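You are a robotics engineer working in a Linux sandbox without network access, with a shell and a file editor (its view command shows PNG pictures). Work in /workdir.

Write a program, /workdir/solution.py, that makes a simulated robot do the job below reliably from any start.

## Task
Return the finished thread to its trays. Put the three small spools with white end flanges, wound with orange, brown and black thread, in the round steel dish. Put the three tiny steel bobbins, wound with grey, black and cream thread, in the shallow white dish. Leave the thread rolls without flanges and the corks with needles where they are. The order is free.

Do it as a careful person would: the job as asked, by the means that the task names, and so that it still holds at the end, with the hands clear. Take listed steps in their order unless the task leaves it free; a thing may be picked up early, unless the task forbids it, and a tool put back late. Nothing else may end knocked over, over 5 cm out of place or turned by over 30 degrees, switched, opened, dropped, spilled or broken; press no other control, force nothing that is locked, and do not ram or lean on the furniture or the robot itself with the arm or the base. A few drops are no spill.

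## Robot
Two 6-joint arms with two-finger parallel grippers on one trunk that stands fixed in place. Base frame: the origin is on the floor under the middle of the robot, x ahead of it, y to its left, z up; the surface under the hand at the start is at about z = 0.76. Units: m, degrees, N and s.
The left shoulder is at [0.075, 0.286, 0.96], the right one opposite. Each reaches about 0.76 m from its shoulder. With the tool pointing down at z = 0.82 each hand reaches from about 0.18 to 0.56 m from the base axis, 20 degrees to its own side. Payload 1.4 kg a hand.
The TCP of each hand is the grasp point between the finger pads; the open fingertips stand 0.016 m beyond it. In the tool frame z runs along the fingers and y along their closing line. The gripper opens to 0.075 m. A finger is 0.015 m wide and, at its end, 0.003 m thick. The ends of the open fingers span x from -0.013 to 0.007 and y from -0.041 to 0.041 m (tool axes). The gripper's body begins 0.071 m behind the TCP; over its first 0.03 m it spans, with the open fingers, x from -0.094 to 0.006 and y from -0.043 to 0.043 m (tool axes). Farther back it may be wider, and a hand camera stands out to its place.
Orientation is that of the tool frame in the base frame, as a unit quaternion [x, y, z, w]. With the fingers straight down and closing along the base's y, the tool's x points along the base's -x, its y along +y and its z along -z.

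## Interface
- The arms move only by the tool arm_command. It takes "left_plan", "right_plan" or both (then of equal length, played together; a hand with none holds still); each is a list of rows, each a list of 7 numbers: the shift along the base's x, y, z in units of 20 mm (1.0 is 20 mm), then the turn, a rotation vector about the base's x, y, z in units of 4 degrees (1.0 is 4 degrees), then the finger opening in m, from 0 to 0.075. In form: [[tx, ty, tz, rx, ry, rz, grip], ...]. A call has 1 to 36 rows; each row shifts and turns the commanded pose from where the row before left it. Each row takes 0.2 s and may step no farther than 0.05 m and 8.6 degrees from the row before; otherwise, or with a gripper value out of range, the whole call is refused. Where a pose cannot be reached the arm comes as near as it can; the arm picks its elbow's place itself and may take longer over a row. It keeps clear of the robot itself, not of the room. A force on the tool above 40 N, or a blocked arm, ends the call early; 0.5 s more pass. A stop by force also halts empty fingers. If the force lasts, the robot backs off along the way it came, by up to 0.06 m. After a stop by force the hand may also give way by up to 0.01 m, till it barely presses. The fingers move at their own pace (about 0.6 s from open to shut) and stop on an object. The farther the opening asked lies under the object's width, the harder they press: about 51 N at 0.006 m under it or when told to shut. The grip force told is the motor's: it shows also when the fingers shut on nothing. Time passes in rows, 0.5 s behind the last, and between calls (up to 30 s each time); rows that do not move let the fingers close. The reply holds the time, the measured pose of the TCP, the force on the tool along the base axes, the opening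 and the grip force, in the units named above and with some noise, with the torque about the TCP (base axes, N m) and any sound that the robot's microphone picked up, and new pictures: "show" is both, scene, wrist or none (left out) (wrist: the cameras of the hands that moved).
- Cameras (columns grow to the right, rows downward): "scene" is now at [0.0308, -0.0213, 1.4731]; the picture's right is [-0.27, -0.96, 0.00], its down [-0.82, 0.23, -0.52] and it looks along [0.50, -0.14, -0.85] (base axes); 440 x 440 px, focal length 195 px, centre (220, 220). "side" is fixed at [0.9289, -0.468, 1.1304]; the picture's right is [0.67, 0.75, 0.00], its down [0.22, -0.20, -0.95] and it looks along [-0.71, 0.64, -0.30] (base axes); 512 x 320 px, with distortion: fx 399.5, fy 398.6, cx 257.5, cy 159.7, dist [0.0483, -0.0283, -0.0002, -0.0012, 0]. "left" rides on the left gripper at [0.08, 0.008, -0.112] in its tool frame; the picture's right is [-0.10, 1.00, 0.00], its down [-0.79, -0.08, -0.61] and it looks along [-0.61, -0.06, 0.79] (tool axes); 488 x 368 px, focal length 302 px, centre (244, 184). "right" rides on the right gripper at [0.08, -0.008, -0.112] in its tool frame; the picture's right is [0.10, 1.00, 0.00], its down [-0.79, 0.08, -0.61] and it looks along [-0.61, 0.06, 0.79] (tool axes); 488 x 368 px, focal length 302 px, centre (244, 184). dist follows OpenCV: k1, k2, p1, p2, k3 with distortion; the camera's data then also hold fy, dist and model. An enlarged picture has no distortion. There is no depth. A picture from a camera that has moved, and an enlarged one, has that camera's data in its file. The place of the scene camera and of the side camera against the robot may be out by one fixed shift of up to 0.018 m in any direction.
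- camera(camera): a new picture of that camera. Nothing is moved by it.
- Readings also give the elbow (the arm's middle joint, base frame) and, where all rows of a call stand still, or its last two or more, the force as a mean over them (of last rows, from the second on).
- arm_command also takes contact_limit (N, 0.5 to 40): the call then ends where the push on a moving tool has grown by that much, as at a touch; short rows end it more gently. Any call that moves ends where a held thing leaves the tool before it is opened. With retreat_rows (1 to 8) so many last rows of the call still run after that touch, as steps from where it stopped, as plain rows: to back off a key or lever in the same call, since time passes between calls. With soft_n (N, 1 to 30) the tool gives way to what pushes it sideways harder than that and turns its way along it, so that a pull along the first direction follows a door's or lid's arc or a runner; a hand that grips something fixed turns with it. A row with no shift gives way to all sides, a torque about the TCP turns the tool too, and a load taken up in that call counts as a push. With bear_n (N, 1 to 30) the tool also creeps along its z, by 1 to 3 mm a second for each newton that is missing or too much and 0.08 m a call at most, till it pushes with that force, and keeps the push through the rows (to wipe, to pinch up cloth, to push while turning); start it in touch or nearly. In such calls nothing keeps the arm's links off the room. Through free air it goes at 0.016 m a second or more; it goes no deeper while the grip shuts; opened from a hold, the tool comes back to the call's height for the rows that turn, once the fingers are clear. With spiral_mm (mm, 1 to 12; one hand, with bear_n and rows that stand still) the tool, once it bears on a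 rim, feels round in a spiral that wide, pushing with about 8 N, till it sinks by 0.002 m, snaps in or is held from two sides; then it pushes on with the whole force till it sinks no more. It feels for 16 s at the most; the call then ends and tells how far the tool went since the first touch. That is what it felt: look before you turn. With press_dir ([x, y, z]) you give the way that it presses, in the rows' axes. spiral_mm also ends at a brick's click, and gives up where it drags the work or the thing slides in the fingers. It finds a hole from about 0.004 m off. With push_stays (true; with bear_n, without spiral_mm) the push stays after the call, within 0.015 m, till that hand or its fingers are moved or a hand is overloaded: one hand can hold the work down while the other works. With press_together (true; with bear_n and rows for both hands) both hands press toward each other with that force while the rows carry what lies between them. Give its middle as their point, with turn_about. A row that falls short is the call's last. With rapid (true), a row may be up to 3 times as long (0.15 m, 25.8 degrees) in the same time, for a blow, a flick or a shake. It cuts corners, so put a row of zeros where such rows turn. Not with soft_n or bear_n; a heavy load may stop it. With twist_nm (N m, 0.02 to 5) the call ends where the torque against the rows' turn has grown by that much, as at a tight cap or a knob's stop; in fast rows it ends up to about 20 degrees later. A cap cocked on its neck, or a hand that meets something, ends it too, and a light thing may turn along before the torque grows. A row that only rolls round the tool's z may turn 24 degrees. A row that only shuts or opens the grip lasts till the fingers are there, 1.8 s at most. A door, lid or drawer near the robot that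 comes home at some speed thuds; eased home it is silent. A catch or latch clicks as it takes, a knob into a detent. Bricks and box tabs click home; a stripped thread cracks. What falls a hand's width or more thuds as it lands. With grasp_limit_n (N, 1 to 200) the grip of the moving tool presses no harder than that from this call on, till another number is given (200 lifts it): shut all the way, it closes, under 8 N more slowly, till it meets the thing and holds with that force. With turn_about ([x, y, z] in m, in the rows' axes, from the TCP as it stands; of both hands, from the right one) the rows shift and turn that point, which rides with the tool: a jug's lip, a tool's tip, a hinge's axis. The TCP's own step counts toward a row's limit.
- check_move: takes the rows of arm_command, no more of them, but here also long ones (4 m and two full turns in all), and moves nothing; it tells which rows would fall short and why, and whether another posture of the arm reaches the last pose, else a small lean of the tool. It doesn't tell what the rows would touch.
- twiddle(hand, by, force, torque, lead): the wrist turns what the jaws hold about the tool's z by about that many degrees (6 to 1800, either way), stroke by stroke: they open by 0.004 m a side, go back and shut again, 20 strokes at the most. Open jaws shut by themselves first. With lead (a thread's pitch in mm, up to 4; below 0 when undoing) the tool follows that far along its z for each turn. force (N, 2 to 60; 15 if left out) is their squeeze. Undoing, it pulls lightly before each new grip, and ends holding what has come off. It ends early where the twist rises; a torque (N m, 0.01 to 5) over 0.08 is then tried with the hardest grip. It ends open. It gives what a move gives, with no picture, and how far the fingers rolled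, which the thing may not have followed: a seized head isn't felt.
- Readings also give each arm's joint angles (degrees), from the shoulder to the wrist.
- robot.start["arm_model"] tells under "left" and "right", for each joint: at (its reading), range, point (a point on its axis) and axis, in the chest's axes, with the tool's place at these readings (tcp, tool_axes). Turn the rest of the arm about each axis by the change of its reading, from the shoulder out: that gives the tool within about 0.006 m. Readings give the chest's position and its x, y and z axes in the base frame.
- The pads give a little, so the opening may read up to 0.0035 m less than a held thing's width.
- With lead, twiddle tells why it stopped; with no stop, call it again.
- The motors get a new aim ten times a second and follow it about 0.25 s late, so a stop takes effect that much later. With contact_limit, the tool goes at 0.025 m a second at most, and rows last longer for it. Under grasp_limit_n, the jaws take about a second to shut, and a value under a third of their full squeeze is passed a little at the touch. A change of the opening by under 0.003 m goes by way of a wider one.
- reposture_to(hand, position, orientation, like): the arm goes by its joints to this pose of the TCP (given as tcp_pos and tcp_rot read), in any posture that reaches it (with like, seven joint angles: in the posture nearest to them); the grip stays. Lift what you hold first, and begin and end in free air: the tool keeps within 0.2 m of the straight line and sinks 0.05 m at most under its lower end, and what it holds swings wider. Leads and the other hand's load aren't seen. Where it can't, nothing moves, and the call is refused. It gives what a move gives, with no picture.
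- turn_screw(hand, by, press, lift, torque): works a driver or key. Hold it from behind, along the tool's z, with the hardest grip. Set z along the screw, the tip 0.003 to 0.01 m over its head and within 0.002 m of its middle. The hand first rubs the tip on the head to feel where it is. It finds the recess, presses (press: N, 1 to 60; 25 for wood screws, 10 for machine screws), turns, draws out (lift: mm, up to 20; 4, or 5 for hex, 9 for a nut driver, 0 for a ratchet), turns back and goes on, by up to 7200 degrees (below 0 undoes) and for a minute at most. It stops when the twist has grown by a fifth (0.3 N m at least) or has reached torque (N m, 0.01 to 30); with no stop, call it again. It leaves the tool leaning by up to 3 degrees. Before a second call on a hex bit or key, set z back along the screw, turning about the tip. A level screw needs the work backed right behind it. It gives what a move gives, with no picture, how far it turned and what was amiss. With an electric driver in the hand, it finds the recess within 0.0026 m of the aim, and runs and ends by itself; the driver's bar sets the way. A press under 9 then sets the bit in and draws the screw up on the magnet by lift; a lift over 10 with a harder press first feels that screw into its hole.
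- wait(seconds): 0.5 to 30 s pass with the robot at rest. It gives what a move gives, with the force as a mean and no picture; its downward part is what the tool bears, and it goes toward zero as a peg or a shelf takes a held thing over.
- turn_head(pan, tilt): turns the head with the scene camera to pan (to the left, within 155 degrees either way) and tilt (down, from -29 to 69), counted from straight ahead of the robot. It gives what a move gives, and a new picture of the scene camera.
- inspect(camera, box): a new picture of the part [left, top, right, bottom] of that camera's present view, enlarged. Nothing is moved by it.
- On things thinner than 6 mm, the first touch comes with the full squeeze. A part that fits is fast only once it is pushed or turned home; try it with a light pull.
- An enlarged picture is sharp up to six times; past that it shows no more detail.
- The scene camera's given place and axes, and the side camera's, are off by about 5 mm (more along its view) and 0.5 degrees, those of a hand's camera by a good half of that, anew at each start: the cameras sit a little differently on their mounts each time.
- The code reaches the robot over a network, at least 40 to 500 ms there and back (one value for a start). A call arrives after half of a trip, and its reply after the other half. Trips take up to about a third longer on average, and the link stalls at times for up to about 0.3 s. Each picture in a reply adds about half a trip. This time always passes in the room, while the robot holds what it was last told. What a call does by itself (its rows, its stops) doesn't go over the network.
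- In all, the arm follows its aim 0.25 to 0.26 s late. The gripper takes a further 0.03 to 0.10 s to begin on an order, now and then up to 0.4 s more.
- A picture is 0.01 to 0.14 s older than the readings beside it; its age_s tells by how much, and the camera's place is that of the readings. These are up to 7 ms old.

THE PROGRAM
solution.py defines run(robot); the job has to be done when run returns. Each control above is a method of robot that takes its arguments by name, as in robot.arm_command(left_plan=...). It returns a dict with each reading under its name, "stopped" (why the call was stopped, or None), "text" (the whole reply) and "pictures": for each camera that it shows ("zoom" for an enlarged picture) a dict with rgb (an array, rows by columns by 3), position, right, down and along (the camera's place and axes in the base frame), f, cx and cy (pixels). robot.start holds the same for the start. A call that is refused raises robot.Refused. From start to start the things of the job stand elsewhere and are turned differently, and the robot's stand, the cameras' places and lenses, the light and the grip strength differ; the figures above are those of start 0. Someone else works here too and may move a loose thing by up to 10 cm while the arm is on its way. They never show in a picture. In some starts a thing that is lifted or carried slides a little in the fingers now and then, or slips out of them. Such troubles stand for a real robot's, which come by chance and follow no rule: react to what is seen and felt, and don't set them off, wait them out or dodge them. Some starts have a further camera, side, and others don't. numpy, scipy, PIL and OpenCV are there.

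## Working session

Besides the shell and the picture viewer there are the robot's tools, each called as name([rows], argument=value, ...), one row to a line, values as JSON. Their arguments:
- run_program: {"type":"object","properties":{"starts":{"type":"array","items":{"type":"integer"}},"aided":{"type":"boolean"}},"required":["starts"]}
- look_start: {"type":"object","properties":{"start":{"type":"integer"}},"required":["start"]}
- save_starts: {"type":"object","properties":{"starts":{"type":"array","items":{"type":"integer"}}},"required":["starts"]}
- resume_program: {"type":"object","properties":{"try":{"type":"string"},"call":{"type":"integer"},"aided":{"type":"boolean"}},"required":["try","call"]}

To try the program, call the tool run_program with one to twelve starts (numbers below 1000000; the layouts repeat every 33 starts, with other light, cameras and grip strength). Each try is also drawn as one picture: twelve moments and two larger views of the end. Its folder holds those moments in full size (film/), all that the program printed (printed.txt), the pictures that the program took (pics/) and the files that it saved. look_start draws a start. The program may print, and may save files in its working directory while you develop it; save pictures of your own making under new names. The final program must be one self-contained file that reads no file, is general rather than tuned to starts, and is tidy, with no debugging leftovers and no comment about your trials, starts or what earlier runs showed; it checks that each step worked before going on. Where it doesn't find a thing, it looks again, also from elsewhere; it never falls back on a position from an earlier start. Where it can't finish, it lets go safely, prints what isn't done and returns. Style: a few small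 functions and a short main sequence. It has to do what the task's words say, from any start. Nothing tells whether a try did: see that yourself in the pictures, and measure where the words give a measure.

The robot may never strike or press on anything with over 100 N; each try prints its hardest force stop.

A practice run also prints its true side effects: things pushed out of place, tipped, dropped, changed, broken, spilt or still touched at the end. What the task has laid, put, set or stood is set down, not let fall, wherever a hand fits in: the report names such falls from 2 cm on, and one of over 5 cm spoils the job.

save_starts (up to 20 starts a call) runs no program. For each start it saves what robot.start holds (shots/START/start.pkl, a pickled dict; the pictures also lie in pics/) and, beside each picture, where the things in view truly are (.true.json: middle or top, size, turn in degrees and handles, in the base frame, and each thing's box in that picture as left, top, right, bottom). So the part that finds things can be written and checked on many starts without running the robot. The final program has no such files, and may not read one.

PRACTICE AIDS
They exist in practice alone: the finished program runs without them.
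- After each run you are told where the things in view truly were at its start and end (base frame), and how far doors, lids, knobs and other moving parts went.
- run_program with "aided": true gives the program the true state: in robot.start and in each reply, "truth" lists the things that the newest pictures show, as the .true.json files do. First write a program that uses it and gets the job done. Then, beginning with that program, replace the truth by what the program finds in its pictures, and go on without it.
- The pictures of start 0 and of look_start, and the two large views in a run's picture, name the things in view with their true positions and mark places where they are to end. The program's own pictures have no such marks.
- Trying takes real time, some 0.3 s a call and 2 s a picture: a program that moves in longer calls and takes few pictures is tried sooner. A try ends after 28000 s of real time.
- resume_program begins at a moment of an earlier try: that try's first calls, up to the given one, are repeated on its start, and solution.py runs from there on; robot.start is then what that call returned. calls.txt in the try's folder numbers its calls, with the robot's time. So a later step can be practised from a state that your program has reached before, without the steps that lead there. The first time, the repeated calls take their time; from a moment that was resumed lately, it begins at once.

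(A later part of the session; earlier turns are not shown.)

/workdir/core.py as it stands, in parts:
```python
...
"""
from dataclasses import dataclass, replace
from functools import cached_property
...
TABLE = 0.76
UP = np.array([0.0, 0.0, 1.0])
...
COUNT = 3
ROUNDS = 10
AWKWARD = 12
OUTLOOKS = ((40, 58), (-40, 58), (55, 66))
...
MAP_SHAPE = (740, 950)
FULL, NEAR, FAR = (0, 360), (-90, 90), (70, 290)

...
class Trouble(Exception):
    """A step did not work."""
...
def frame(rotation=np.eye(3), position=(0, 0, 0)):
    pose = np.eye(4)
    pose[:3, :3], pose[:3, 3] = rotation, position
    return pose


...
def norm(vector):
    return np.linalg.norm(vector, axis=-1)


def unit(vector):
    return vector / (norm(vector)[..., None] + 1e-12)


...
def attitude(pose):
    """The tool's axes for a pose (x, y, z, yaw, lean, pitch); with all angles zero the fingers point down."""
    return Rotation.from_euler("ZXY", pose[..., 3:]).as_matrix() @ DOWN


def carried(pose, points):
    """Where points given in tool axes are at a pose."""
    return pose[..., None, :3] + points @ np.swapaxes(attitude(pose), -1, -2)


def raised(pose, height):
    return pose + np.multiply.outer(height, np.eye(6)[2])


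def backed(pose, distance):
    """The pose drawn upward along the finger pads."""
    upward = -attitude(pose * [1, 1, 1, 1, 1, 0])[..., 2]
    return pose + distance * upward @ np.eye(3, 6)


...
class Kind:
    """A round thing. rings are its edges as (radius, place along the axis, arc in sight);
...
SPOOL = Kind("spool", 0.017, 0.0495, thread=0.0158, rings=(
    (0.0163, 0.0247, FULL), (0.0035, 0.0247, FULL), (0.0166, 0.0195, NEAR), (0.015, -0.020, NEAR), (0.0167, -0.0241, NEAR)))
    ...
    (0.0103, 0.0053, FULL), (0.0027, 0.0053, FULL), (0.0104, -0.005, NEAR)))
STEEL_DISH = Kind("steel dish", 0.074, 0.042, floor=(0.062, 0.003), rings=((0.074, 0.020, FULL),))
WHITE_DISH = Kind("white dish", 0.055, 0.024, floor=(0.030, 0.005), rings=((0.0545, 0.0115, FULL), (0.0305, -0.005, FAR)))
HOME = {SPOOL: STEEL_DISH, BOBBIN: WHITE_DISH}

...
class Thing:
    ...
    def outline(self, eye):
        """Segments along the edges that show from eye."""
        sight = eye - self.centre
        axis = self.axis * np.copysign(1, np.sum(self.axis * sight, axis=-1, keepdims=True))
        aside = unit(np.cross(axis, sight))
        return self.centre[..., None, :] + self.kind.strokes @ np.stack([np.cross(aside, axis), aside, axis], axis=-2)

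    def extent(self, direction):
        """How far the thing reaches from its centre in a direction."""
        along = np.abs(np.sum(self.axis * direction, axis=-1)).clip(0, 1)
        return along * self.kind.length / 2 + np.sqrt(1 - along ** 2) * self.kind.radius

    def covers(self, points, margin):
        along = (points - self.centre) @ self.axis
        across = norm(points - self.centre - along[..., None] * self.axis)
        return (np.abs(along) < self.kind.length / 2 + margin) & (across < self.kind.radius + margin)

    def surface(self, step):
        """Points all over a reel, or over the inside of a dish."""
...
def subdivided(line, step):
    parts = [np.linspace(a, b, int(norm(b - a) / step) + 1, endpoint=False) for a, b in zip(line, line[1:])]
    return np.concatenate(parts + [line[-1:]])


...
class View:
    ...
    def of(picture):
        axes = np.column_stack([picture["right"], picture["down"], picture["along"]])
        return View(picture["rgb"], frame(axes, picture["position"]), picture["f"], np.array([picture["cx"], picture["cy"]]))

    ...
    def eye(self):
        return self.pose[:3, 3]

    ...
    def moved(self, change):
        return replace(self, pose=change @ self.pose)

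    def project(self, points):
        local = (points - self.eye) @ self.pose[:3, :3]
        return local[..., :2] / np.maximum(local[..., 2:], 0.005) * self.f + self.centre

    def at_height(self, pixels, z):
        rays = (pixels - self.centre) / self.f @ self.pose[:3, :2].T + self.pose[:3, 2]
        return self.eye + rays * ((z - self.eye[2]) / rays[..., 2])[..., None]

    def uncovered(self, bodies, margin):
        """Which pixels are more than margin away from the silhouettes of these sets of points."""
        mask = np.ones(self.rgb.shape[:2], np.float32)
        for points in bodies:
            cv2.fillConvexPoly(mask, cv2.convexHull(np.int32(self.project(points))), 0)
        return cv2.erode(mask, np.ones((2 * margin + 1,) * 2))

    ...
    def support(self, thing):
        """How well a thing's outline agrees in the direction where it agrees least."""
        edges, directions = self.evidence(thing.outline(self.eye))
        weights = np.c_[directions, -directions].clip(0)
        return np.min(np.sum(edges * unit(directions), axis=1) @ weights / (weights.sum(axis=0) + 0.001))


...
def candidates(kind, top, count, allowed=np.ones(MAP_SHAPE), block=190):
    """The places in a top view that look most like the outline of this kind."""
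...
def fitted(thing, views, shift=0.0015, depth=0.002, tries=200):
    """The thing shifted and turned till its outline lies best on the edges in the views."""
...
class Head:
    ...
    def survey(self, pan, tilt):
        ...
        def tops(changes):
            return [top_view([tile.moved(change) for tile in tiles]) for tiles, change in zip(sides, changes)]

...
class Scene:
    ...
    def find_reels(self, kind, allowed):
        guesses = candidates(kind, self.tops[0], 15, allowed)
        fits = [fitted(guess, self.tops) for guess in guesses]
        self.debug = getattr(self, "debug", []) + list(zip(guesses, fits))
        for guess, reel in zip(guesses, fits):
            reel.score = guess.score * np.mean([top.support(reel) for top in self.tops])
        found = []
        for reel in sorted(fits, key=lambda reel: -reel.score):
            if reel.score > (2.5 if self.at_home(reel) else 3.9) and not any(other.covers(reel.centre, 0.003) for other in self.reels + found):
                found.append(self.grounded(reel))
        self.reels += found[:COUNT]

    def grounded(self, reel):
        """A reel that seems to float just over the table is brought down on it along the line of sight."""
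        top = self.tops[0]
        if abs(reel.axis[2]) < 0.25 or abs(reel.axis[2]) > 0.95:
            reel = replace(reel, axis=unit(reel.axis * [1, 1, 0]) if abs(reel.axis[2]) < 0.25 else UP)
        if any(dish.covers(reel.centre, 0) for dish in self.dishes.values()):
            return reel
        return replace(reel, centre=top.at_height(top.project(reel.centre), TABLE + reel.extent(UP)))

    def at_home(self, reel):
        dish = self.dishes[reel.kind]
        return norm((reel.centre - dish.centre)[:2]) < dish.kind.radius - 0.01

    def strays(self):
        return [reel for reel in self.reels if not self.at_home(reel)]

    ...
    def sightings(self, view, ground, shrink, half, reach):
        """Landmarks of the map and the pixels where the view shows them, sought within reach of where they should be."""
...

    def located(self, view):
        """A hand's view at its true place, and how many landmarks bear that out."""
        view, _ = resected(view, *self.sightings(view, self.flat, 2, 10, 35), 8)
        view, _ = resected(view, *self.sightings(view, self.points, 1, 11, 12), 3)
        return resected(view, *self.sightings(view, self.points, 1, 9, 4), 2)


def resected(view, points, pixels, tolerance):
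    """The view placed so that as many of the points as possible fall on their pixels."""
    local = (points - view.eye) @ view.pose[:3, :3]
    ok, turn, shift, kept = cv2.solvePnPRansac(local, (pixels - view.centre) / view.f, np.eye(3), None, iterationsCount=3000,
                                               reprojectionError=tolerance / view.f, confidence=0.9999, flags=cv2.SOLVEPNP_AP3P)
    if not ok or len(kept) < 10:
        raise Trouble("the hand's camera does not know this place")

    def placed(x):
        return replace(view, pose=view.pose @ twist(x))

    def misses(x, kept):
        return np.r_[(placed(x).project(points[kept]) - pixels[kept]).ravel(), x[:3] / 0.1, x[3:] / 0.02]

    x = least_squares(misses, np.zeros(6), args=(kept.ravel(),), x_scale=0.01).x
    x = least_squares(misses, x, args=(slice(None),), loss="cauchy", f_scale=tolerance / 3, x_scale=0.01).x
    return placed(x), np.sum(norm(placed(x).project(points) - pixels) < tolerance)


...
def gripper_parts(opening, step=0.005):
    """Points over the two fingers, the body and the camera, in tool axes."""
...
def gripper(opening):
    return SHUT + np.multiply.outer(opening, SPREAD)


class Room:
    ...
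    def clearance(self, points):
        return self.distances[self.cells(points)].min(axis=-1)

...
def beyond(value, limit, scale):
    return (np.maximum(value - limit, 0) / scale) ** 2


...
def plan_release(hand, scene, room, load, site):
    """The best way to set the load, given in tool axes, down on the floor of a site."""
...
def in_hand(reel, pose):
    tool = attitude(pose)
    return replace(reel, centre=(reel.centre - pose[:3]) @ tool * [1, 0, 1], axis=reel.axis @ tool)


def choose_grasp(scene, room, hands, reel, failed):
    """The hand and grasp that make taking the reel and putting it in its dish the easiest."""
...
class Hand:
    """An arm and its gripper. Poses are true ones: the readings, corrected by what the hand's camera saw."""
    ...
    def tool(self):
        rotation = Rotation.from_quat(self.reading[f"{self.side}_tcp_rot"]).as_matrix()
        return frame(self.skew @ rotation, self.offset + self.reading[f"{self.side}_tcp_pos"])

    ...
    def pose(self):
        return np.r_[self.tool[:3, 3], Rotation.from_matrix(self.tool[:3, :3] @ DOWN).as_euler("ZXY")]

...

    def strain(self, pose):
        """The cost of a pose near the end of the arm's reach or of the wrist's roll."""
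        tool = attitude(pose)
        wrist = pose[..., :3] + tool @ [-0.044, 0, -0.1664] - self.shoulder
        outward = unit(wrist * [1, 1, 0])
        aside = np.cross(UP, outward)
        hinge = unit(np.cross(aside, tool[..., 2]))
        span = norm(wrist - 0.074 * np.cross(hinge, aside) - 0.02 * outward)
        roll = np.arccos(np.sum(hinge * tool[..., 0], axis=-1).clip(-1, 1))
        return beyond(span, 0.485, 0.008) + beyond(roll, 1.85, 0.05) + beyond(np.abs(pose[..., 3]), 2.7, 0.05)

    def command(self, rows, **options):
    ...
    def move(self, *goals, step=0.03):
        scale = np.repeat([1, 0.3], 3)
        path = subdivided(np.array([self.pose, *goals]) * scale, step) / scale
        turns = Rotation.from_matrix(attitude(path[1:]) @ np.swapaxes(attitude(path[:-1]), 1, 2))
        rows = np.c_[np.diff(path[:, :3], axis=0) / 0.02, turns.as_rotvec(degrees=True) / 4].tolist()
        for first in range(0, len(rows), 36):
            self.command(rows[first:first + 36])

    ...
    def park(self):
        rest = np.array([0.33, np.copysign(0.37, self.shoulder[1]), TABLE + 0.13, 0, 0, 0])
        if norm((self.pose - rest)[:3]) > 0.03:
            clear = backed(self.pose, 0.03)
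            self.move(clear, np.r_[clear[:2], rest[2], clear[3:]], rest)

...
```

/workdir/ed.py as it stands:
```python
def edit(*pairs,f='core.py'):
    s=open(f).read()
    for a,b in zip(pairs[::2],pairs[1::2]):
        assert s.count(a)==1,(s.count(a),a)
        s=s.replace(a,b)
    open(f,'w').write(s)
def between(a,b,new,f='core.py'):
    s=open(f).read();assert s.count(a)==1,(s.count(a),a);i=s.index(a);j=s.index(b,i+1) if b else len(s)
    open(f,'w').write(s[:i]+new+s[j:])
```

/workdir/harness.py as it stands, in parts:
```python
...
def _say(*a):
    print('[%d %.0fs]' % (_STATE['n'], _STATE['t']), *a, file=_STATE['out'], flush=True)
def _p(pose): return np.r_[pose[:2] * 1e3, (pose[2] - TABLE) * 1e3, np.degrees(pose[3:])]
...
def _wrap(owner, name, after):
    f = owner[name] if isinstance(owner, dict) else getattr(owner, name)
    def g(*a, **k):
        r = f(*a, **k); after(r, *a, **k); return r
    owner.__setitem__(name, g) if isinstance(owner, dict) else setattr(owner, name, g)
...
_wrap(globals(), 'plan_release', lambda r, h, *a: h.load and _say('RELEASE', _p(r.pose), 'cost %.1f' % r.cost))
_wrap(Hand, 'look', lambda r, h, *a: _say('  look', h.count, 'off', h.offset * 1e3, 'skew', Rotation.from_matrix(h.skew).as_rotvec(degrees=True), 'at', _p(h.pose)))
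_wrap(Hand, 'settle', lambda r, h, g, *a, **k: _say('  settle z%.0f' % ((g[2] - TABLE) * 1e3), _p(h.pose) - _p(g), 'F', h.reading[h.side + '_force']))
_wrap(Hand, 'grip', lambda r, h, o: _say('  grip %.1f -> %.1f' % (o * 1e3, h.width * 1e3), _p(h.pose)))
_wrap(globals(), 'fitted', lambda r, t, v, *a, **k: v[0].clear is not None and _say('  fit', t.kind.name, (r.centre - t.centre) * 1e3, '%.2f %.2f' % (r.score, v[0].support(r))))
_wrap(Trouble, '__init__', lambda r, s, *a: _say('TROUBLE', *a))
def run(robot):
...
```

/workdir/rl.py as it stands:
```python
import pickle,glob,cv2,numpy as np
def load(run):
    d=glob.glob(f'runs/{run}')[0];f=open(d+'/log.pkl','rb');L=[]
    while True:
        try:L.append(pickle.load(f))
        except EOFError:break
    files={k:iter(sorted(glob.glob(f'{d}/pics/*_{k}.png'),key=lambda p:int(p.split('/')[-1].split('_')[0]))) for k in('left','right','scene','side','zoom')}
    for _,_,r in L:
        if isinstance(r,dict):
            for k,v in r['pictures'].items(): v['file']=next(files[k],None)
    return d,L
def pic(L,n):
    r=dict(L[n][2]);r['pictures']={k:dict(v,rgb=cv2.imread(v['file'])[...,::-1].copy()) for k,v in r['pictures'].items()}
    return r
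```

run_program(starts=[0,27,14], aided=true)

```text
start 0: the program ran to its end; ended at 142 s after 92 calls; force stops 0; side effects: none; picture: runs/007_start0/film.png
truly, at the start (base frame, m): thread spool middle [0.382, -0.053, 0.777], turned -96.0 degrees; bobbin dish middle [0.455, 0.08, 0.781], turned -90.0 degrees; thread spool middle [0.526, -0.048, 0.777], turned -94.0 degrees; thread spool middle [0.461, -0.053, 0.777], turned -96.0 degrees; bobbin middle [0.527, -0.156, 0.77], turned -86.0 degrees; button dish middle [0.59, 0.06, 0.772], turned -90.0 degrees; bobbin middle [0.491, -0.154, 0.77], turned -75.0 degrees; bobbin middle [0.419, -0.139, 0.766], turned 147.0 degrees; sewing needle middle [0.346, -0.161, 0.787], turned 56.0 degrees; sewing needle middle [0.341, -0.152, 0.785], turned 57.0 degrees; sewing needle middle [0.344, -0.166, 0.781], turned 56.0 degrees; printed needle cork middle [0.295, -0.161, 0.775], turned 64.0 degrees; sewing needle middle [0.339, -0.171, 0.779], turned 57.0 degrees; sewing needle middle [0.345, -0.158, 0.78], turned 56.0 degrees; linen thread roll middle [0.302, -0.112, 0.777], turned -102.0 degrees; sewing needle middle [0.344, -0.148, 0.777], turned 57.0 degrees
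truly, at the end (base frame, m): thread spool middle [0.382, -0.053, 0.777], turned -96.0 degrees; bobbin dish middle [0.455, 0.08, 0.781], turned -90.0 degrees; thread spool middle [0.526, -0.048, 0.777], turned -94.0 degrees; thread spool middle [0.461, -0.053, 0.777], turned -96.0 degrees; bobbin middle [0.527, -0.156, 0.77], turned -86.0 degrees; button dish middle [0.59, 0.06, 0.772], turned -90.0 degrees; bobbin middle [0.491, -0.154, 0.77], turned -75.0 degrees; bobbin middle [0.419, -0.139, 0.766], turned 147.0 degrees; sewing needle middle [0.408, -0.098, 0.785], turned 43.0 degrees; sewing needle middle [0.409, -0.094, 0.777], turned 43.0 degrees; thread end middle [0.498, -0.103, 0.76]; thread end middle [0.504, -0.096, 0.76]; thread end middle [0.511, -0.103, 0.76]; bag lining middle [0.384, 0.366, 0.775], its own corners [[0.277, 0.485, 0.774], [0.282, 0.253, 0.774], [0.475, 0.252, 0.776], [0.47, 0.485, 0.776]], 100% lying open; felt-covered pressing board middle [0.38, 0.37, 0.767], turned -90.0 degrees; plain needle cork middle [0.367, -0.1, 0.774], turned 52.0 degrees
truly, parts that move: zip tape turns from 0 (shut) to 100 (open) degrees: 0.8 at the start, 0.8 to 0.8 on the way, 0.8 at the end; zip tape turns from 0 (shut) to 100 (open) degrees: -0.5 at the start, -0.5 to -0.5 on the way, -0.5 at the end; zip tape turns from 0 (shut) to 100 (open) degrees: -0 at the start, -0 to -0 on the way, -0 at the end; zip tape turns from 0 (shut) to 100 (open) degrees: -0.2 at the start, -0.2 to -0.2 on the way, -0.2 at the end

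start 27: the program ran to its end; ended at 142 s after 92 calls; force stops 0; side effects: none; picture: runs/007_start27/film.png
truly, at the start (base frame, m): thread spool middle [0.382, -0.003, 0.777], turned -96.0 degrees; bobbin dish middle [0.455, 0.13, 0.781], turned -90.0 degrees; thread spool middle [0.526, 0.002, 0.777], turned -94.0 degrees; thread spool middle [0.461, -0.003, 0.777], turned -96.0 degrees; bobbin middle [0.527, -0.106, 0.77], turned -86.0 degrees; button dish middle [0.59, 0.11, 0.772], turned -90.0 degrees; bobbin middle [0.491, -0.104, 0.77], turned -75.0 degrees; bobbin middle [0.451, -0.062, 0.766], turned -109.0 degrees; printed needle cork middle [0.295, -0.111, 0.775], turned 64.0 degrees; linen thread roll middle [0.302, -0.062, 0.777], turned -102.0 degrees; sewing needle middle [0.341, -0.102, 0.785], turned 57.0 degrees; sewing needle middle [0.346, -0.111, 0.787], turned 56.0 degrees; sewing needle middle [0.344, -0.116, 0.781], turned 56.0 degrees; sewing needle middle [0.339, -0.121, 0.779], turned 57.0 degrees; sewing needle middle [0.345, -0.108, 0.78], turned 56.0 degrees; zip pull middle [0.255, -0.14, 0.765], turned to -0.0 degrees (shut 0.0, open 165.0)
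truly, at the end (base frame, m): thread spool middle [0.382, -0.003, 0.777], turned -96.0 degrees; bobbin dish middle [0.455, 0.13, 0.781], turned -90.0 degrees; thread spool middle [0.526, 0.002, 0.777], turned -94.0 degrees; thread spool middle [0.461, -0.003, 0.777], turned -96.0 degrees; bobbin middle [0.527, -0.106, 0.77], turned -86.0 degrees; button dish middle [0.59, 0.11, 0.772], turned -90.0 degrees; bobbin middle [0.491, -0.104, 0.77], turned -75.0 degrees; bobbin middle [0.451, -0.062, 0.766], turned -109.0 degrees; sewing needle middle [0.408, -0.054, 0.785], turned 43.0 degrees; sewing needle middle [0.408, -0.048, 0.785], turned 43.0 degrees; sewing needle middle [0.407, -0.056, 0.775], turned 42.0 degrees; sewing needle middle [0.403, -0.05, 0.779], turned 46.0 degrees; zip tape middle [0.473, -0.134, 0.764], turned to 0.8 degrees (shut 0.0, open 100.0); sewing needle middle [0.409, -0.044, 0.777], turned 43.0 degrees; thread end middle [0.498, -0.053, 0.76]; thread end middle [0.504, -0.046, 0.76]
truly, parts that move: zip pull turns from 0 (shut) to 165 (open) degrees: -0 at the start, -0 to -0 on the way, -0 at the end; zip tape turns from 0 (shut) to 100 (open) degrees: 0.8 at the start, 0.8 to 0.8 on the way, 0.8 at the end; zip tape turns from 0 (shut) to 100 (open) degrees: -0.5 at the start, -0.5 to -0.5 on the way, -0.5 at the end; zip tape turns from 0 (shut) to 100 (open) degrees: -0 at the start, -0 to -0 on the way, -0 at the end; zip slider slides from 0 (shut) to 179 (open) mm: 0 at the start, 0 to 0 on the way, 0 at the end; zip tape turns from 0 (shut) to 100 (open) degrees: -0.2 at the start, -0.2 to -0.2 on the way, -0.2 at the end; zip tape turns from 0 (shut) to 100 (open) degrees: 1.2 at the start, 1.2 to 1.2 on the way, 1.2 at the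 end; zip tape turns from 0 (shut) to 100 (open) degrees: 0.8 at the start, 0.8 to 0.8 on the way, 0.8 at the end

start 14: the program ran to its end; ended at 174 s after 92 calls; force stops 0; side effects: none; picture: runs/007_start14/film.png
truly, at the start (base frame, m): thread spool middle [0.332, -0.053, 0.777], turned -96.0 degrees; bobbin dish middle [0.405, 0.08, 0.781], turned -90.0 degrees; thread spool middle [0.476, -0.048, 0.777], turned -94.0 degrees; thread spool middle [0.411, -0.053, 0.777], turned -96.0 degrees; bobbin middle [0.477, -0.156, 0.77], turned -86.0 degrees; button dish middle [0.54, 0.06, 0.772], turned -90.0 degrees; bobbin middle [0.441, -0.154, 0.77], turned -75.0 degrees; bobbin middle [0.37, -0.153, 0.766], turned -78.0 degrees; sewing needle middle [0.296, -0.161, 0.787], turned 56.0 degrees; sewing needle middle [0.291, -0.152, 0.785], turned 57.0 degrees; sewing needle middle [0.294, -0.166, 0.781], turned 56.0 degrees; sewing needle middle [0.295, -0.158, 0.78], turned 56.0 degrees; sewing needle middle [0.289, -0.171, 0.779], turned 57.0 degrees; sewing needle middle [0.294, -0.148, 0.777], turned 57.0 degrees; sewing needle middle [0.289, -0.162, 0.774], turned 57.0 degrees; sewing needle middle [0.293, -0.153, 0.772], turned 57.0 degrees
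truly, at the end (base frame, m): thread spool middle [0.332, -0.053, 0.777], turned -96.0 degrees; bobbin dish middle [0.405, 0.08, 0.781], turned -90.0 degrees; thread spool middle [0.476, -0.048, 0.777], turned -94.0 degrees; thread spool middle [0.411, -0.053, 0.777], turned -96.0 degrees; bobbin middle [0.477, -0.156, 0.77], turned -86.0 degrees; button dish middle [0.54, 0.06, 0.772], turned -90.0 degrees; bobbin middle [0.441, -0.154, 0.77], turned -75.0 degrees; bobbin middle [0.37, -0.153, 0.766], turned -78.0 degrees; thread end middle [0.454, -0.096, 0.76]; thread end middle [0.461, -0.103, 0.76]; thread end middle [0.448, -0.103, 0.76]; wrapped thread roll middle [0.56, -0.097, 0.79], turned -90.0 degrees; bag lining middle [0.334, 0.366, 0.775], its own corners [[0.227, 0.485, 0.774], [0.232, 0.253, 0.774], [0.425, 0.252, 0.776], [0.42, 0.485, 0.776]], 100% lying open; felt-covered pressing board middle [0.33, 0.37, 0.767], turned -90.0 degrees; sewing needle middle [0.358, -0.098, 0.785], turned 43.0 degrees; sewing needle middle [0.357, -0.104, 0.785], turned 43.0 degrees
truly, parts that move: zip tape turns from 0 (shut) to 100 (open) degrees: -0.2 at the start, -0.2 to -0.2 on the way, -0.2 at the end; zip tape turns from 0 (shut) to 100 (open) degrees: 0.8 at the start, 0.8 to 0.8 on the way, 0.8 at the end
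```

```bash
cd /workdir && cat > t20.py <<'E'
from rl import *
import sys
np.set_printoptions(precision=1,suppress=True,linewidth=200,sign=' ',floatmode='fixed')
for s in (0,27,14):
    d,L=load(f'007_start{s}')
    cmd=np.array([np.array(L[n][1]['right_plan'])[:,:3].sum(0)*20 for n in range(2,93)])
    pos=np.array([L[n][2]['right_tcp_pos'] for n in range(1,93)])*1e3
    slack=pos[0]+cmd.cumsum(0)-pos[1:];err=np.diff(pos,axis=0)-cmd
    for name,a,b in(('1row',1,21),('3row',21,41),('ease',41,61),('d4',61,76),('d8',76,91)):
        k=np.arange(a,b);dn=k[((k-a)%5>=1)&((k-a)%5<=3)]
        print(s,name,'step err rms (descents)',np.sqrt((err[dn]**2).mean(0)),'max',np.abs(err[dn]).max(0),'slack mean',slack[dn].mean(0),'std',slack[dn].std(0),'all std',slack[k].std(0))
E
python t20.py; python t19.py 007_start14 0 93 | sed -n '1,12p;42,56p;78,88p' | cut -c1-110
```

```text
0 1row step err rms (descents) [ 2.0  1.3  3.9] max [ 4.2  2.3  7.0] slack mean [-0.4 -1.2 -3.7] std [ 0.9  1.0  2.4] all std [ 2.0  1.4  6.1]
0 3row step err rms (descents) [ 2.0  2.4  3.8] max [ 3.5  3.8  7.1] slack mean [ 0.7 -1.0 -2.7] std [ 1.4  1.5  2.5] all std [ 1.6  1.5  4.9]
0 ease step err rms (descents) [ 1.0  1.4  3.3] max [ 1.8  3.5  6.2] slack mean [-0.7 -0.7 -4.1] std [ 0.7  1.0  2.4] all std [ 1.3  1.1  4.9]
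0 d4 step err rms (descents) [ 1.1  1.2  3.2] max [ 2.0  1.8  6.0] slack mean [ 0.1 -0.3 -2.6] std [ 1.0  0.7  2.3] all std [ 1.4  0.8  4.3]
0 d8 step err rms (descents) [ 1.0  1.1  1.5] max [ 2.5  2.4  2.4] slack mean [ 1.2  0.3 -1.0] std [ 0.8  0.8  1.6] all std [ 0.7  1.0  2.4]
27 1row step err rms (descents) [ 1.9  1.0  3.7] max [ 4.3  2.0  7.5] slack mean [-0.2 -1.4 -4.4] std [ 0.6  1.1  1.9] all std [ 1.9  1.5  6.3]
27 3row step err rms (descents) [ 1.8  1.8  4.0] max [ 2.9  3.2  7.6] slack mean [ 0.9 -1.2 -2.8] std [ 1.4  1.0  2.4] all std [ 1.5  1.3  5.1]
27 ease step err rms (descents) [ 0.9  1.4  3.3] max [ 1.8  3.4  5.2] slack mean [-0.6 -0.7 -3.7] std [ 0.7  1.1  2.7] all std [ 1.2  1.1  5.0]
27 d4 step err rms (descents) [ 1.2  1.0  3.0] max [ 1.7  1.8  7.9] slack mean [ 0.0 -0.2 -2.0] std [ 0.9  0.6  2.6] all std [ 1.4  0.6  4.6]
27 d8 step err rms (descents) [ 0.9  1.1  1.2] max [ 1.6  1.9  2.1] slack mean [ 1.1 -0.1 -0.7] std [ 0.6  0.7  1.3] all std [ 0.8  1.0  2.4]
14 1row step err rms (descents) [ 2.3  1.1  4.1] max [ 4.8  2.7  7.6] slack mean [ 0.1 -1.8 -4.7] std [ 1.0  0.9  2.4] all std [ 2.3  1.4  6.3]
14 3row step err rms (descents) [ 1.8  2.0  3.6] max [ 4.2  3.4  7.0] slack mean [ 0.4 -2.0 -3.6] std [ 1.4  1.3  2.2] all std [ 1.8  1.4  5.2]
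14 ease step err rms (descents) [ 0.9  1.3  3.6] max [ 1.5  3.3  6.8] slack mean [-0.3 -1.3 -3.4] std [ 0.6  1.1  2.8] all std [ 1.3  1.2  5.1]
14 d4 step err rms (descents) [ 1.1  1.4  2.7] max [ 1.7  2.8  5.9] slack mean [ 0.1 -1.1 -2.5] std [ 0.8  0.8  2.1] all std [ 1.3  0.8  4.4]
14 d8 step err rms (descents) [ 1.0  1.2  1.2] max [ 1.4  2.3  1.9] slack mean [ 2.1 -0.4 -0.1] std [ 0.8  0.7  1.8] all std [ 0.9  0.9  2.3]
right 2 slack [ 0.12  0.86 -0.63 -0.25  0.17  0.10] dq [  2.30  36.20 -25.70 -20.30   5.60   1.90]
right 3 slack [ 0.14  0.51  0.17 -0.64  0.27  0.12] dq [ 0.30  1.00  0.00 -1.10  0.00  0.20]
right 4 slack [ 0.07  0.33  0.62 -0.72  0.14 -0.05] dq [ 0.10  0.00  1.60 -1.90  0.00  0.20]
right 5 slack [-0.16  0.46  1.05 -0.90  0.14 -0.26] dq [-0.10  0.10  1.00 -1.50  0.00 -0.10]
right 6 slack [-0.21  0.54  0.72 -0.80  0.07 -0.42] dq [-0.10  1.10  0.20 -1.10  0.00  0.00]
right 7 slack [-0.33 -1.05 -0.73 -0.14  0.04 -0.53] dq [-0.10 -0.70 -2.10  5.10  0.00  0.00]
right 8 slack [-0.21 -0.12 -0.46 -0.51  0.13 -0.39] dq [ 0.10  0.10 -0.10 -0.70  0.00  0.00]
right 9 slack [-0.05 -0.06  0.49 -0.57  0.19 -0.07] dq [ 0.20  0.00  0.80 -1.70  0.10  0.10]
right 10 slack [-0.15  0.01  0.68 -0.84  0.16 -0.29] dq [-0.10  0.00  1.50 -1.60 -0.10  0.00]
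right 11 slack [-0.11  0.22  0.73 -0.85  0.15 -0.35] dq [ 0.00  0.00  1.50 -1.80  0.10  0.00]
right 12 slack [-0.19 -1.24 -0.08 -0.28  0.16 -0.27] dq [-0.10 -0.10 -3.90  5.80 -0.10 -0.10]
right 13 slack [-0.23 -0.32  0.24 -0.76  0.11 -0.50] dq [-0.10  0.10 -0.20 -0.70  0.00  0.00]
right 43 slack [-0.19 -0.67  0.58 -0.43 -0.04 -0.33] dq [-0.10  0.00  0.50 -1.10  0.00  0.00]
right 44 slack [-0.15 -0.09  0.48 -0.34  0.05 -0.38] dq [-0.10  0.00  0.90 -1.40  0.00  0.00]
right 45 slack [-0.23  0.34  0.14 -0.19  0.03 -0.45] dq [-0.10  0.10  1.40 -1.60  0.00 -0.10]
right 46 slack [-0.20  0.45  0.69 -0.63 -0.06 -0.29] dq [ 0.00  0.30  0.60 -1.20  0.00  0.10]
right 47 slack [-0.03 -1.31 -0.11  0.04  0.07 -0.10] dq [ 0.10 -0.40 -2.90  5.10  0.00 -0.10]
right 48 slack [-0.10 -0.75  0.71 -0.74 -0.02 -0.25] dq [-0.10  0.10  0.00 -0.70  0.00  0.00]
right 49 slack [-0.14 -0.77  0.80 -0.54 -0.03 -0.28] dq [ 0.00 -0.10  1.80 -1.90  0.00  0.00]
right 50 slack [ 0.04 -0.22  0.51 -0.53 -0.01 -0.09] dq [ 0.20  0.10  1.10 -1.50  0.00  0.10]
right 51 slack [ 0.11  0.12  0.74 -0.68  0.06  0.11] dq [ 0.10  0.00  1.00 -1.40  0.00  0.00]
right 52 slack [ 0.14 -0.92 -0.52  0.23  0.15  0.07] dq [ 0.00 -0.10 -4.20  5.70  0.00  0.00]
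right 53 slack [-0.10 -0.49  0.54 -0.55 -0.02 -0.13] dq [-0.10  0.00  0.00 -0.80  0.00  0.00]
right 54 slack [-0.11  0.37  0.58 -0.54  0.00 -0.20] dq [ 0.00  0.10  0.20 -1.10  0.00  0.00]
right 55 slack [-0.17  0.35  0.75 -0.69 -0.02 -0.38] dq [-0.10  0.10  1.60 -1.70  0.00  0.00]
right 56 slack [-0.13  0.36  0.48 -0.53  0.04 -0.35] dq [ 0.00  0.00  2.10 -2.00  0.00  0.00]
right 57 slack [-0.22 -0.63  0.03 -0.19 -0.04 -0.37] dq [ 0.00 -0.10 -5.10  6.20  0.00 -0.10]
right 79 slack [-0.07 -0.59  0.36 -0.64  0.05 -0.12] dq [ 0.30 -0.10  2.00 -1.90  0.10  0.10]
right 80 slack [-0.06 -0.51  0.31 -0.67  0.05 -0.11] dq [-0.10  0.10  1.70 -1.70  0.00  0.00]
right 81 slack [-0.13 -0.12  0.05 -0.45 -0.03 -0.26] dq [-0.20  0.00  1.40 -1.70  0.00 -0.10]
right 82 slack [-0.03 -0.52 -0.27 -0.23  0.01 -0.08] dq [ 0.20 -0.80 -5.00  6.40  0.00  0.00]
right 83 slack [ 0.00  0.00 -0.14 -0.26 -0.05 -0.01] dq [ 0.00  0.10  0.80 -1.50  0.00  0.00]
right 84 slack [-0.11  0.43 -0.45 -0.24 -0.03 -0.24] dq [-0.20  0.00  1.20 -1.50  0.00  0.00]
right 85 slack [-0.30  0.21  0.15 -0.37 -0.07 -0.41] dq [ 0.00  0.20  1.30 -1.80  0.00  0.00]
right 86 slack [-0.02  0.04  0.33 -0.46  0.04 -0.03] dq [ 0.20  1.00  0.40 -1.20  0.00  0.00]
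right 87 slack [ 0.06 -0.65  0.10 -0.46  0.03  0.01] dq [ 0.00 -1.10 -4.10  6.20  0.00  0.10]
right 88 slack [-0.22 -0.13  0.25 -0.65 -0.05 -0.36] dq [-0.30  0.00  0.70 -1.40  0.00 -0.20]
right 89 slack [-0.30  0.14 -0.40 -0.17 -0.11 -0.43] dq [ 0.10  0.10  1.90 -2.00  0.00  0.10]
```

```bash
cd /workdir && cat core.py > solution.py && cat >> solution.py <<'E'

def run(robot):
    hands=[Hand(robot,s) for s in('left','right')]
    hands[0].park();h=hands[1]
    rng=np.random.default_rng(1)
    def wig(A):
        tcp=h.tool[:3,3];wrist=tcp+h.tool[:3,:3]@[-0.044,0,-0.24]
        aside=unit(np.cross(UP,wrist-h.shoulder))
        t=np.radians([A[0]*UP,A[1]*aside,A[2]*aside,A[3]*aside]);p=np.array([h.shoulder,h.shoulder,h.reading['right_elbow'],wrist])
        return np.r_[np.cross(t,tcp-p).sum(0)/.02,np.degrees(t.sum(0))/4]
    for base in ([.46,-.08,.87,0,0,-.2],[.40,-.13,.86,1.6,0,0]):
      h.move(np.array(base))
      for mode in range(4):
        at=np.zeros(3)
        for k in range(15):
            to=np.r_[rng.uniform(-.003,.003,2),-.008*((k+1)%5)]
            w=[np.array([0,0,-.5,0,0,0]),wig([.3,1.2,.8,.6]),wig([.3,1.2,-.8,.6]),wig([.45,1.7,1.2,.9])][mode]
            h.command([[*((to-at)/.02),0,0,0]]+np.outer(np.diff([0,1,-.85,.7,-.55,.4,0]),w).tolist());at=to
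E
cat harness.py >> solution.py
```

```text
(no output)
```

run_program(starts=[8], aided=true)

```text
start 8: the program ran to its end; ended at 261 s after 123 calls; force stops 0; side effects: none; picture: runs/008_start8/film.png
truly, at the start (base frame, m): thread spool middle [0.282, -0.053, 0.777], turned -96.0 degrees; bobbin dish middle [0.355, 0.08, 0.781], turned -90.0 degrees; thread spool middle [0.426, -0.048, 0.777], turned -94.0 degrees; thread spool middle [0.361, -0.053, 0.777], turned -96.0 degrees; bobbin middle [0.427, -0.156, 0.77], turned -86.0 degrees; button dish middle [0.49, 0.06, 0.772], turned -90.0 degrees; bobbin middle [0.391, -0.154, 0.77], turned -75.0 degrees; bobbin middle [0.307, -0.155, 0.766], turned 146.0 degrees; sewing needle middle [0.246, -0.161, 0.787], turned 56.0 degrees; sewing needle middle [0.241, -0.152, 0.785], turned 57.0 degrees; sewing needle middle [0.307, -0.104, 0.785], turned 43.0 degrees; sewing needle middle [0.308, -0.098, 0.785], turned 43.0 degrees; sewing needle middle [0.244, -0.166, 0.781], turned 56.0 degrees; sewing needle middle [0.245, -0.158, 0.78], turned 56.0 degrees; sewing needle middle [0.239, -0.171, 0.779], turned 57.0 degrees; sewing needle middle [0.303, -0.1, 0.779], turned 46.0 degrees
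truly, at the end (base frame, m): thread spool middle [0.282, -0.053, 0.777], turned -96.0 degrees; bobbin dish middle [0.355, 0.08, 0.781], turned -90.0 degrees; thread spool middle [0.426, -0.048, 0.777], turned -94.0 degrees; thread spool middle [0.361, -0.053, 0.777], turned -96.0 degrees; bobbin middle [0.427, -0.156, 0.77], turned -86.0 degrees; button dish middle [0.49, 0.06, 0.772], turned -90.0 degrees; bobbin middle [0.391, -0.154, 0.77], turned -75.0 degrees; bobbin middle [0.307, -0.155, 0.766], turned 146.0 degrees; thread end middle [0.398, -0.103, 0.76]; thread end middle [0.411, -0.103, 0.76]; thread end middle [0.404, -0.096, 0.76]; zip tape middle [0.426, -0.184, 0.764], turned to -0.2 degrees (shut 0.0, open 100.0); zip tape middle [0.373, -0.184, 0.764], turned to 0.8 degrees (shut 0.0, open 100.0); tape-edged zip middle [0.433, -0.193, 0.761], turned -90.0 degrees; zip tape middle [0.379, -0.197, 0.761], turned to -0.0 degrees (shut 0.0, open 100.0); zip tape middle [0.393, -0.211, 0.763], turned to 1.2 degrees (shut 0.0, open 100.0)
truly, parts that move: zip tape turns from 0 (shut) to 100 (open) degrees: -0.2 at the start, -0.2 to -0.2 on the way, -0.2 at the end; zip tape turns from 0 (shut) to 100 (open) degrees: 0 at the start, 0 to 0 on the way, 0 at the end; zip tape turns from 0 (shut) to 100 (open) degrees: 0.8 at the start, 0.8 to 0.8 on the way, 0.8 at the end; zip tape turns from 0 (shut) to 100 (open) degrees: -0 at the start, -0 to -0 on the way, -0 at the end; zip tape turns from 0 (shut) to 100 (open) degrees: 1.2 at the start, 1.2 to 1.2 on the way, 1.2 at the end; zip slider slides from 0 (shut) to 179 (open) mm: 0 at the start, 0 to 0 on the way, 0 at the end
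```

```bash
cd /workdir && cat > t20.py <<'E'
from rl import *
import sys
np.set_printoptions(precision=1,suppress=True,linewidth=200,sign=' ',floatmode='fixed')
d,L=load(f'008_start8')
cmd=np.array([np.array(L[n][1]['right_plan'])[:,:3].sum(0)*20 for n in range(2,len(L))])
pos=np.array([L[n][2]['right_tcp_pos'] for n in range(1,len(L))])*1e3
slack=pos[0]+cmd.cumsum(0)-pos[1:];err=np.diff(pos,axis=0)-cmd
for b in range(2):
  for m in range(4):
        k=np.arange(1,15)+1+61*b+15*m
        print(b,m,'step err rms',np.sqrt((err[k]**2).mean(0)),'max',np.abs(err[k]).max(0),'slack mean',slack[k].mean(0),'std',slack[k].std(0))
E
python t20.py
```

```text
0 0 step err rms [ 1.4  1.2  4.1] max [ 2.6  1.9  7.5] slack mean [ 0.2 -1.4  0.2] std [ 0.9  0.9  3.0]
0 1 step err rms [ 1.5  1.2  2.5] max [ 2.8  2.6  5.8] slack mean [ 1.4  0.2  2.5] std [ 1.2  0.8  2.0]
0 2 step err rms [ 1.3  0.9  2.7] max [ 2.7  1.6  5.1] slack mean [ 0.7 -0.4  2.1] std [ 0.8  0.9  1.6]
0 3 step err rms [ 1.1  1.1  2.8] max [ 2.2  2.7  5.1] slack mean [ 1.1  0.1  1.4] std [ 1.0  1.1  2.0]
1 0 step err rms [ 2.0  1.0  2.6] max [ 2.9  2.5  5.1] slack mean [ 0.3 -1.4  0.1] std [ 1.3  0.8  1.6]
1 1 step err rms [ 1.8  1.3  1.3] max [ 3.8  3.0  2.7] slack mean [ 0.8 -0.7  1.3] std [ 1.1  1.0  0.9]
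1 2 step err rms [ 0.6  0.9  1.2] max [ 1.0  1.8  3.1] slack mean [ 1.4 -0.9  0.4] std [ 0.5  0.6  0.7]
1 3 step err rms [ 1.5  1.4  1.2] max [ 3.1  4.3  3.8] slack mean [ 0.8 -0.8  0.4] std [ 1.2  1.0  1.4]
```

```bash
cd /workdir && python - <<'E'
from ed import *
edit("floor=(0.062, 0.003)","floor=(0.060, 0.009)",
"HOME = {","BARE_TABLE = Kind(\"table\", 0.09, 0, floor=(0.09, 0), rings=())\nHOME = {",
"ROUNDS = 10","ROUNDS = 12",
"        guesses = candidates(kind, self.tops[0], 15, allowed)\n","        guesses = [self.grounded(guess) for guess in candidates(kind, self.tops[0], 20, allowed)]\n")
between('    def grounded(self','    def at_home','''    def grounded(self, reel):
        """The reel shifted along the line of sight till it rests on the table or in the dish that it is seen in."""
        top, floor = self.tops[0], TABLE
        if abs(reel.axis[2]) < 0.25 or abs(reel.axis[2]) > 0.95:
            reel = replace(reel, axis=unit(reel.axis * [1, 1, 0]) if abs(reel.axis[2]) < 0.25 else UP)
        floor += sum(dish.kind.floor[1] for dish in self.dishes.values() if dish.covers(reel.centre, 0))
        return replace(reel, centre=top.at_height(top.project(reel.centre), floor + reel.extent(UP)))

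''')
between('    def located(self','\n\ndef resected','''    def located(self, view):
        """A hand's view at its true place, and how many landmarks bear that out."""
        view, first = resected(view, *self.sightings(view, self.flat, 2, 10, 35), 8)
        view, count = resected(view, *self.sightings(view, self.points, 1, 11, 12), 3)
        view, last = resected(view, *self.sightings(view, self.points, 1, 9, 4), 2)
        self.counts = first, count, last
        return view, count
''')
between('    def strain(self','\0'[:0],'''    def stretch(self, pose):
        """The arm's span, the wrist's roll and the arm's outward direction at a pose."""
        tool = attitude(pose)
        wrist = pose[..., :3] + tool @ [-0.044, 0, -0.1664] - self.shoulder
        outward = unit(wrist * [1, 1, 0])
        aside = np.cross(UP, outward)
        hinge = unit(np.cross(aside, tool[..., 2]))
        span = norm(wrist - 0.074 * np.cross(hinge, aside) - 0.02 * outward)
        return span, np.arccos(np.sum(hinge * tool[..., 0], axis=-1).clip(-1, 1)), outward

    def strain(self, pose):
        span, roll, _ = self.stretch(pose)
        return (beyond(span, 0.47, 0.025) + beyond(span, 0.495, 0.003)
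                + beyond(roll, 1.83, 0.05) + beyond(np.abs(pose[..., 3]), 2.6, 0.05))

    def reachable(self, path):
        """The path, drawn in where it would overstretch the arm."""
        span, _, outward = self.stretch(path)
        return path - (span - 0.505).clip(0)[:, None] * outward @ np.eye(3, 6)

    def command(self, rows, **options):
        plan = {f"{self.side}_plan": [[*map(float, row), float(self.opening)] for row in rows]}
        self.reading = self.robot.arm_command(**plan, grasp_limit_n=20, **options)
        if self.load and self.width < 0.003:
            self.load = None
            raise Trouble("the fingers are empty")
        if self.reading["stopped"]:
            raise Trouble(f"the {self.side} arm was stopped: {self.reading['stopped']}")

    def grip(self, opening):
        self.opening = opening
        self.command(np.zeros((3, 6)))

    def move(self, *goals, step=0.03):
        """Go through the goals, and end with a fading wiggle that frees the joints from their friction."""
        scale = np.repeat([1, 0.3], 3)
        path = subdivided(np.array([self.pose, *goals]) * scale, step) / scale
        path[1:] = self.reachable(path[1:])
        turns = Rotation.from_matrix(attitude(path[1:]) @ np.swapaxes(attitude(path[:-1]), 1, 2))
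        outward = self.stretch(path[-1])[2]
        wiggle = np.outer(np.diff([0, 0, 1.1, -1.1, 0.85, -0.7, 0.55, -0.4, 0]), WIGGLE @ [outward, np.cross(UP, outward), UP])
        rows = np.r_[np.c_[np.diff(path[:, :3], axis=0), turns.as_rotvec(degrees=True)], wiggle] / np.repeat([0.02, 4], 3)
        for first in range(0, len(rows), 36):
            self.command(rows[first:first + 36])

    def shift(self, goal, tolerance=0.002, tries=2):
        """Go slowly to the goal without turning; tells what is still missing."""
        for _ in range(tries):
            if norm((goal - self.pose)[:3]) > tolerance:
                self.move(np.r_[goal[:3], self.pose[3:]], step=0.008)
        return (goal - self.pose)[:3]

    def travel(self, room, goal):
        """Rise as far as needed to clear what is on the way, then go over the goal."""
        body = np.concatenate([gripper(max(self.width, self.opening)), *self.held()])
        path = np.linspace(self.pose, goal, 25)
        path[:, 2] = max(goal[2], self.pose[2])
        while room.clearance(carried(self.reachable(path), body)).min() < 0.025 and path[0, 2] < TABLE + 0.14:
            path = raised(path, 0.005)
        self.shift(path[0], 0.008)
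        self.move(path[-1])
        if norm((self.pose - path[-1])[:3]) > 0.04:
            raise Trouble(f"the {self.side} arm does not get there")

    def held(self):
        return [self.load.surface(0.005)] if self.load else []

    def park(self):
        """Go up and aside, out of the head's view."""
        rest = np.array([0.33, np.copysign(0.37, self.shoulder[1]), TABLE + 0.13, 0, 0, 0])
        if norm((self.pose - rest)[:3]) > 0.04:
            self.shift(backed(self.pose, 0.03), tries=1)
            self.move(np.r_[self.pose[:2], max(self.pose[2], rest[2]), self.pose[3:]], rest)
        if norm((self.pose - rest)[:3]) > 0.04:
            self.reading = self.robot.reposture_to(hand=self.side, position=raised(rest, 0.02)[:3].tolist(), orientation=[0, 1, 0, 0])

    def correct(self, tool):
        """Take this for the tool's true frame, unless the readings cannot be that far out."""
        offset, skew = self.offset + (tool - self.tool)[:3, 3], tool[:3, :3] @ self.tool[:3, :3].T @ self.skew
        if norm(offset) > 0.03 or Rotation.from_matrix(skew).magnitude() > np.radians(10):
            raise Trouble("the hand's camera does not know this place")
        self.offset, self.skew = offset, skew

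    def look(self, scene):
        """Take a picture and correct the hand's pose by the landmarks in it; tells whether there were enough."""
        self.command(np.zeros((1, 6)), show="wrist")
        view = replace(View.of(self.reading["pictures"][self.side]), pose=self.mount)
        view.clear = view.uncovered([*gripper_parts(self.width)[:3], *self.held()], 7)
        sure = False
        scene.counts = None
        with suppress(Trouble):
            located, count = scene.located(view.moved(self.tool))
            if count >= 35:
                self.correct(located.pose @ np.linalg.inv(self.mount))
                sure = True
        return view.moved(self.tool), sure

    def aim_at(self, scene, thing):
        """Make sure that the thing is where the head saw it, and correct the hand's place by its outline."""
        view, sure = self.look(scene)
        seen = fitted(thing, [view], *((0.003, 0.0005) if sure else (0.006, 0.003)), tries=2000)
        if view.support(seen) < 0.2:
            raise Trouble(f"the {thing.kind.name} is not where it was")
        self.correct(frame(position=thing.centre - seen.centre) @ self.tool)


def pick_up(scene, room, hand, reel, grasp):
    near = backed(grasp.pose, 0.03)
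    hand.opening = grasp.opening
    hand.travel(room, raised(near, 0.04))
    for height in (0.04, 0.01):
        hand.move(raised(near, height))
        hand.aim_at(scene, reel)
    hand.shift(backed(grasp.pose, 2 * reel.extent(UP) + 0.002), 0.0015)
    hand.aim_at(scene, reel)
    hand.shift(backed(grasp.pose, 2 * reel.extent(UP)), 0.0025)
    if norm(hand.shift(grasp.pose)) > 0.008:
        raise Trouble(f"the fingers do not get down to the {reel.kind.name}")
    hand.load = in_hand(reel, hand.pose)
    hand.grip(0)


def put_down(scene, room, hand):
    dish = scene.dishes[hand.load.kind]
    release = plan_release(hand, scene, room, hand.load, dish)
    hand.travel(room, raised(release.pose, 0.04))
    hand.aim_at(scene, dish)
    hand.move(np.r_[release.pose[:2], hand.pose[2] - 0.005, release.pose[3:]])
    hand.shift(raised(release.pose, 0.025), 0.003)
    hand.aim_at(scene, dish)
    if norm(hand.shift(release.pose, 0.005, tries=1)) > 0.016:
        raise Trouble(f"the {hand.load.kind.name} does not get down")
    hand.load = None
    hand.grip(min(hand.width + 0.009, 0.075))


def run(robot):
    head, hands = Head(robot), [Hand(robot, side) for side in ("left", "right")]
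    failed = []
    for _ in range(ROUNDS):
        try:
            for hand in hands:
                hand.park()
            scene = head.survey(*OUTLOOKS[0])
            hand = max(hands, key=lambda hand: bool(hand.load))
            if hand.load:
                room = scene.room()
            elif scene.strays():
                reel = min(scene.strays(), key=lambda reel: (reel.kind != SPOOL, reel.centre[0]))
                room = scene.room(reel)
                hand, grasp = choose_grasp(scene, room, hands, reel, failed)
                failed.append(grasp.pose)
                pick_up(scene, room, hand, reel, grasp)
            else:
                break
            put_down(scene, room, hand)
        except Trouble as trouble:
            print(trouble)
''')
edit("from dataclasses","from contextlib import suppress\nfrom dataclasses",
"FULL, NEAR","WIGGLE = np.array([(-0.0017, 0.0022, -0.0065), (0, 1, 0.3)])\nFULL, NEAR")
edit("_say('  look', h.count,","_say('  look', a[0].counts and [int(c) for c in a[0].counts],","_wrap(Hand, 'settle'","_wrap(Hand, 'shift'","'  settle z","'  shift z","_p(h.pose) - _p(g), 'F'","(_p(h.pose) - _p(g))[:3], 'F'",
"_wrap(Trouble, '__init__', lambda r, s, *a: _say('TROUBLE', *a))","_wrap(Trouble, '__init__', lambda r, s, *a: 'know this' in a[0] or _say('TROUBLE', *a))",f='harness.py')
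E
cat core.py harness.py > solution.py; python -c "import solution"
```

```text
(no output)
```

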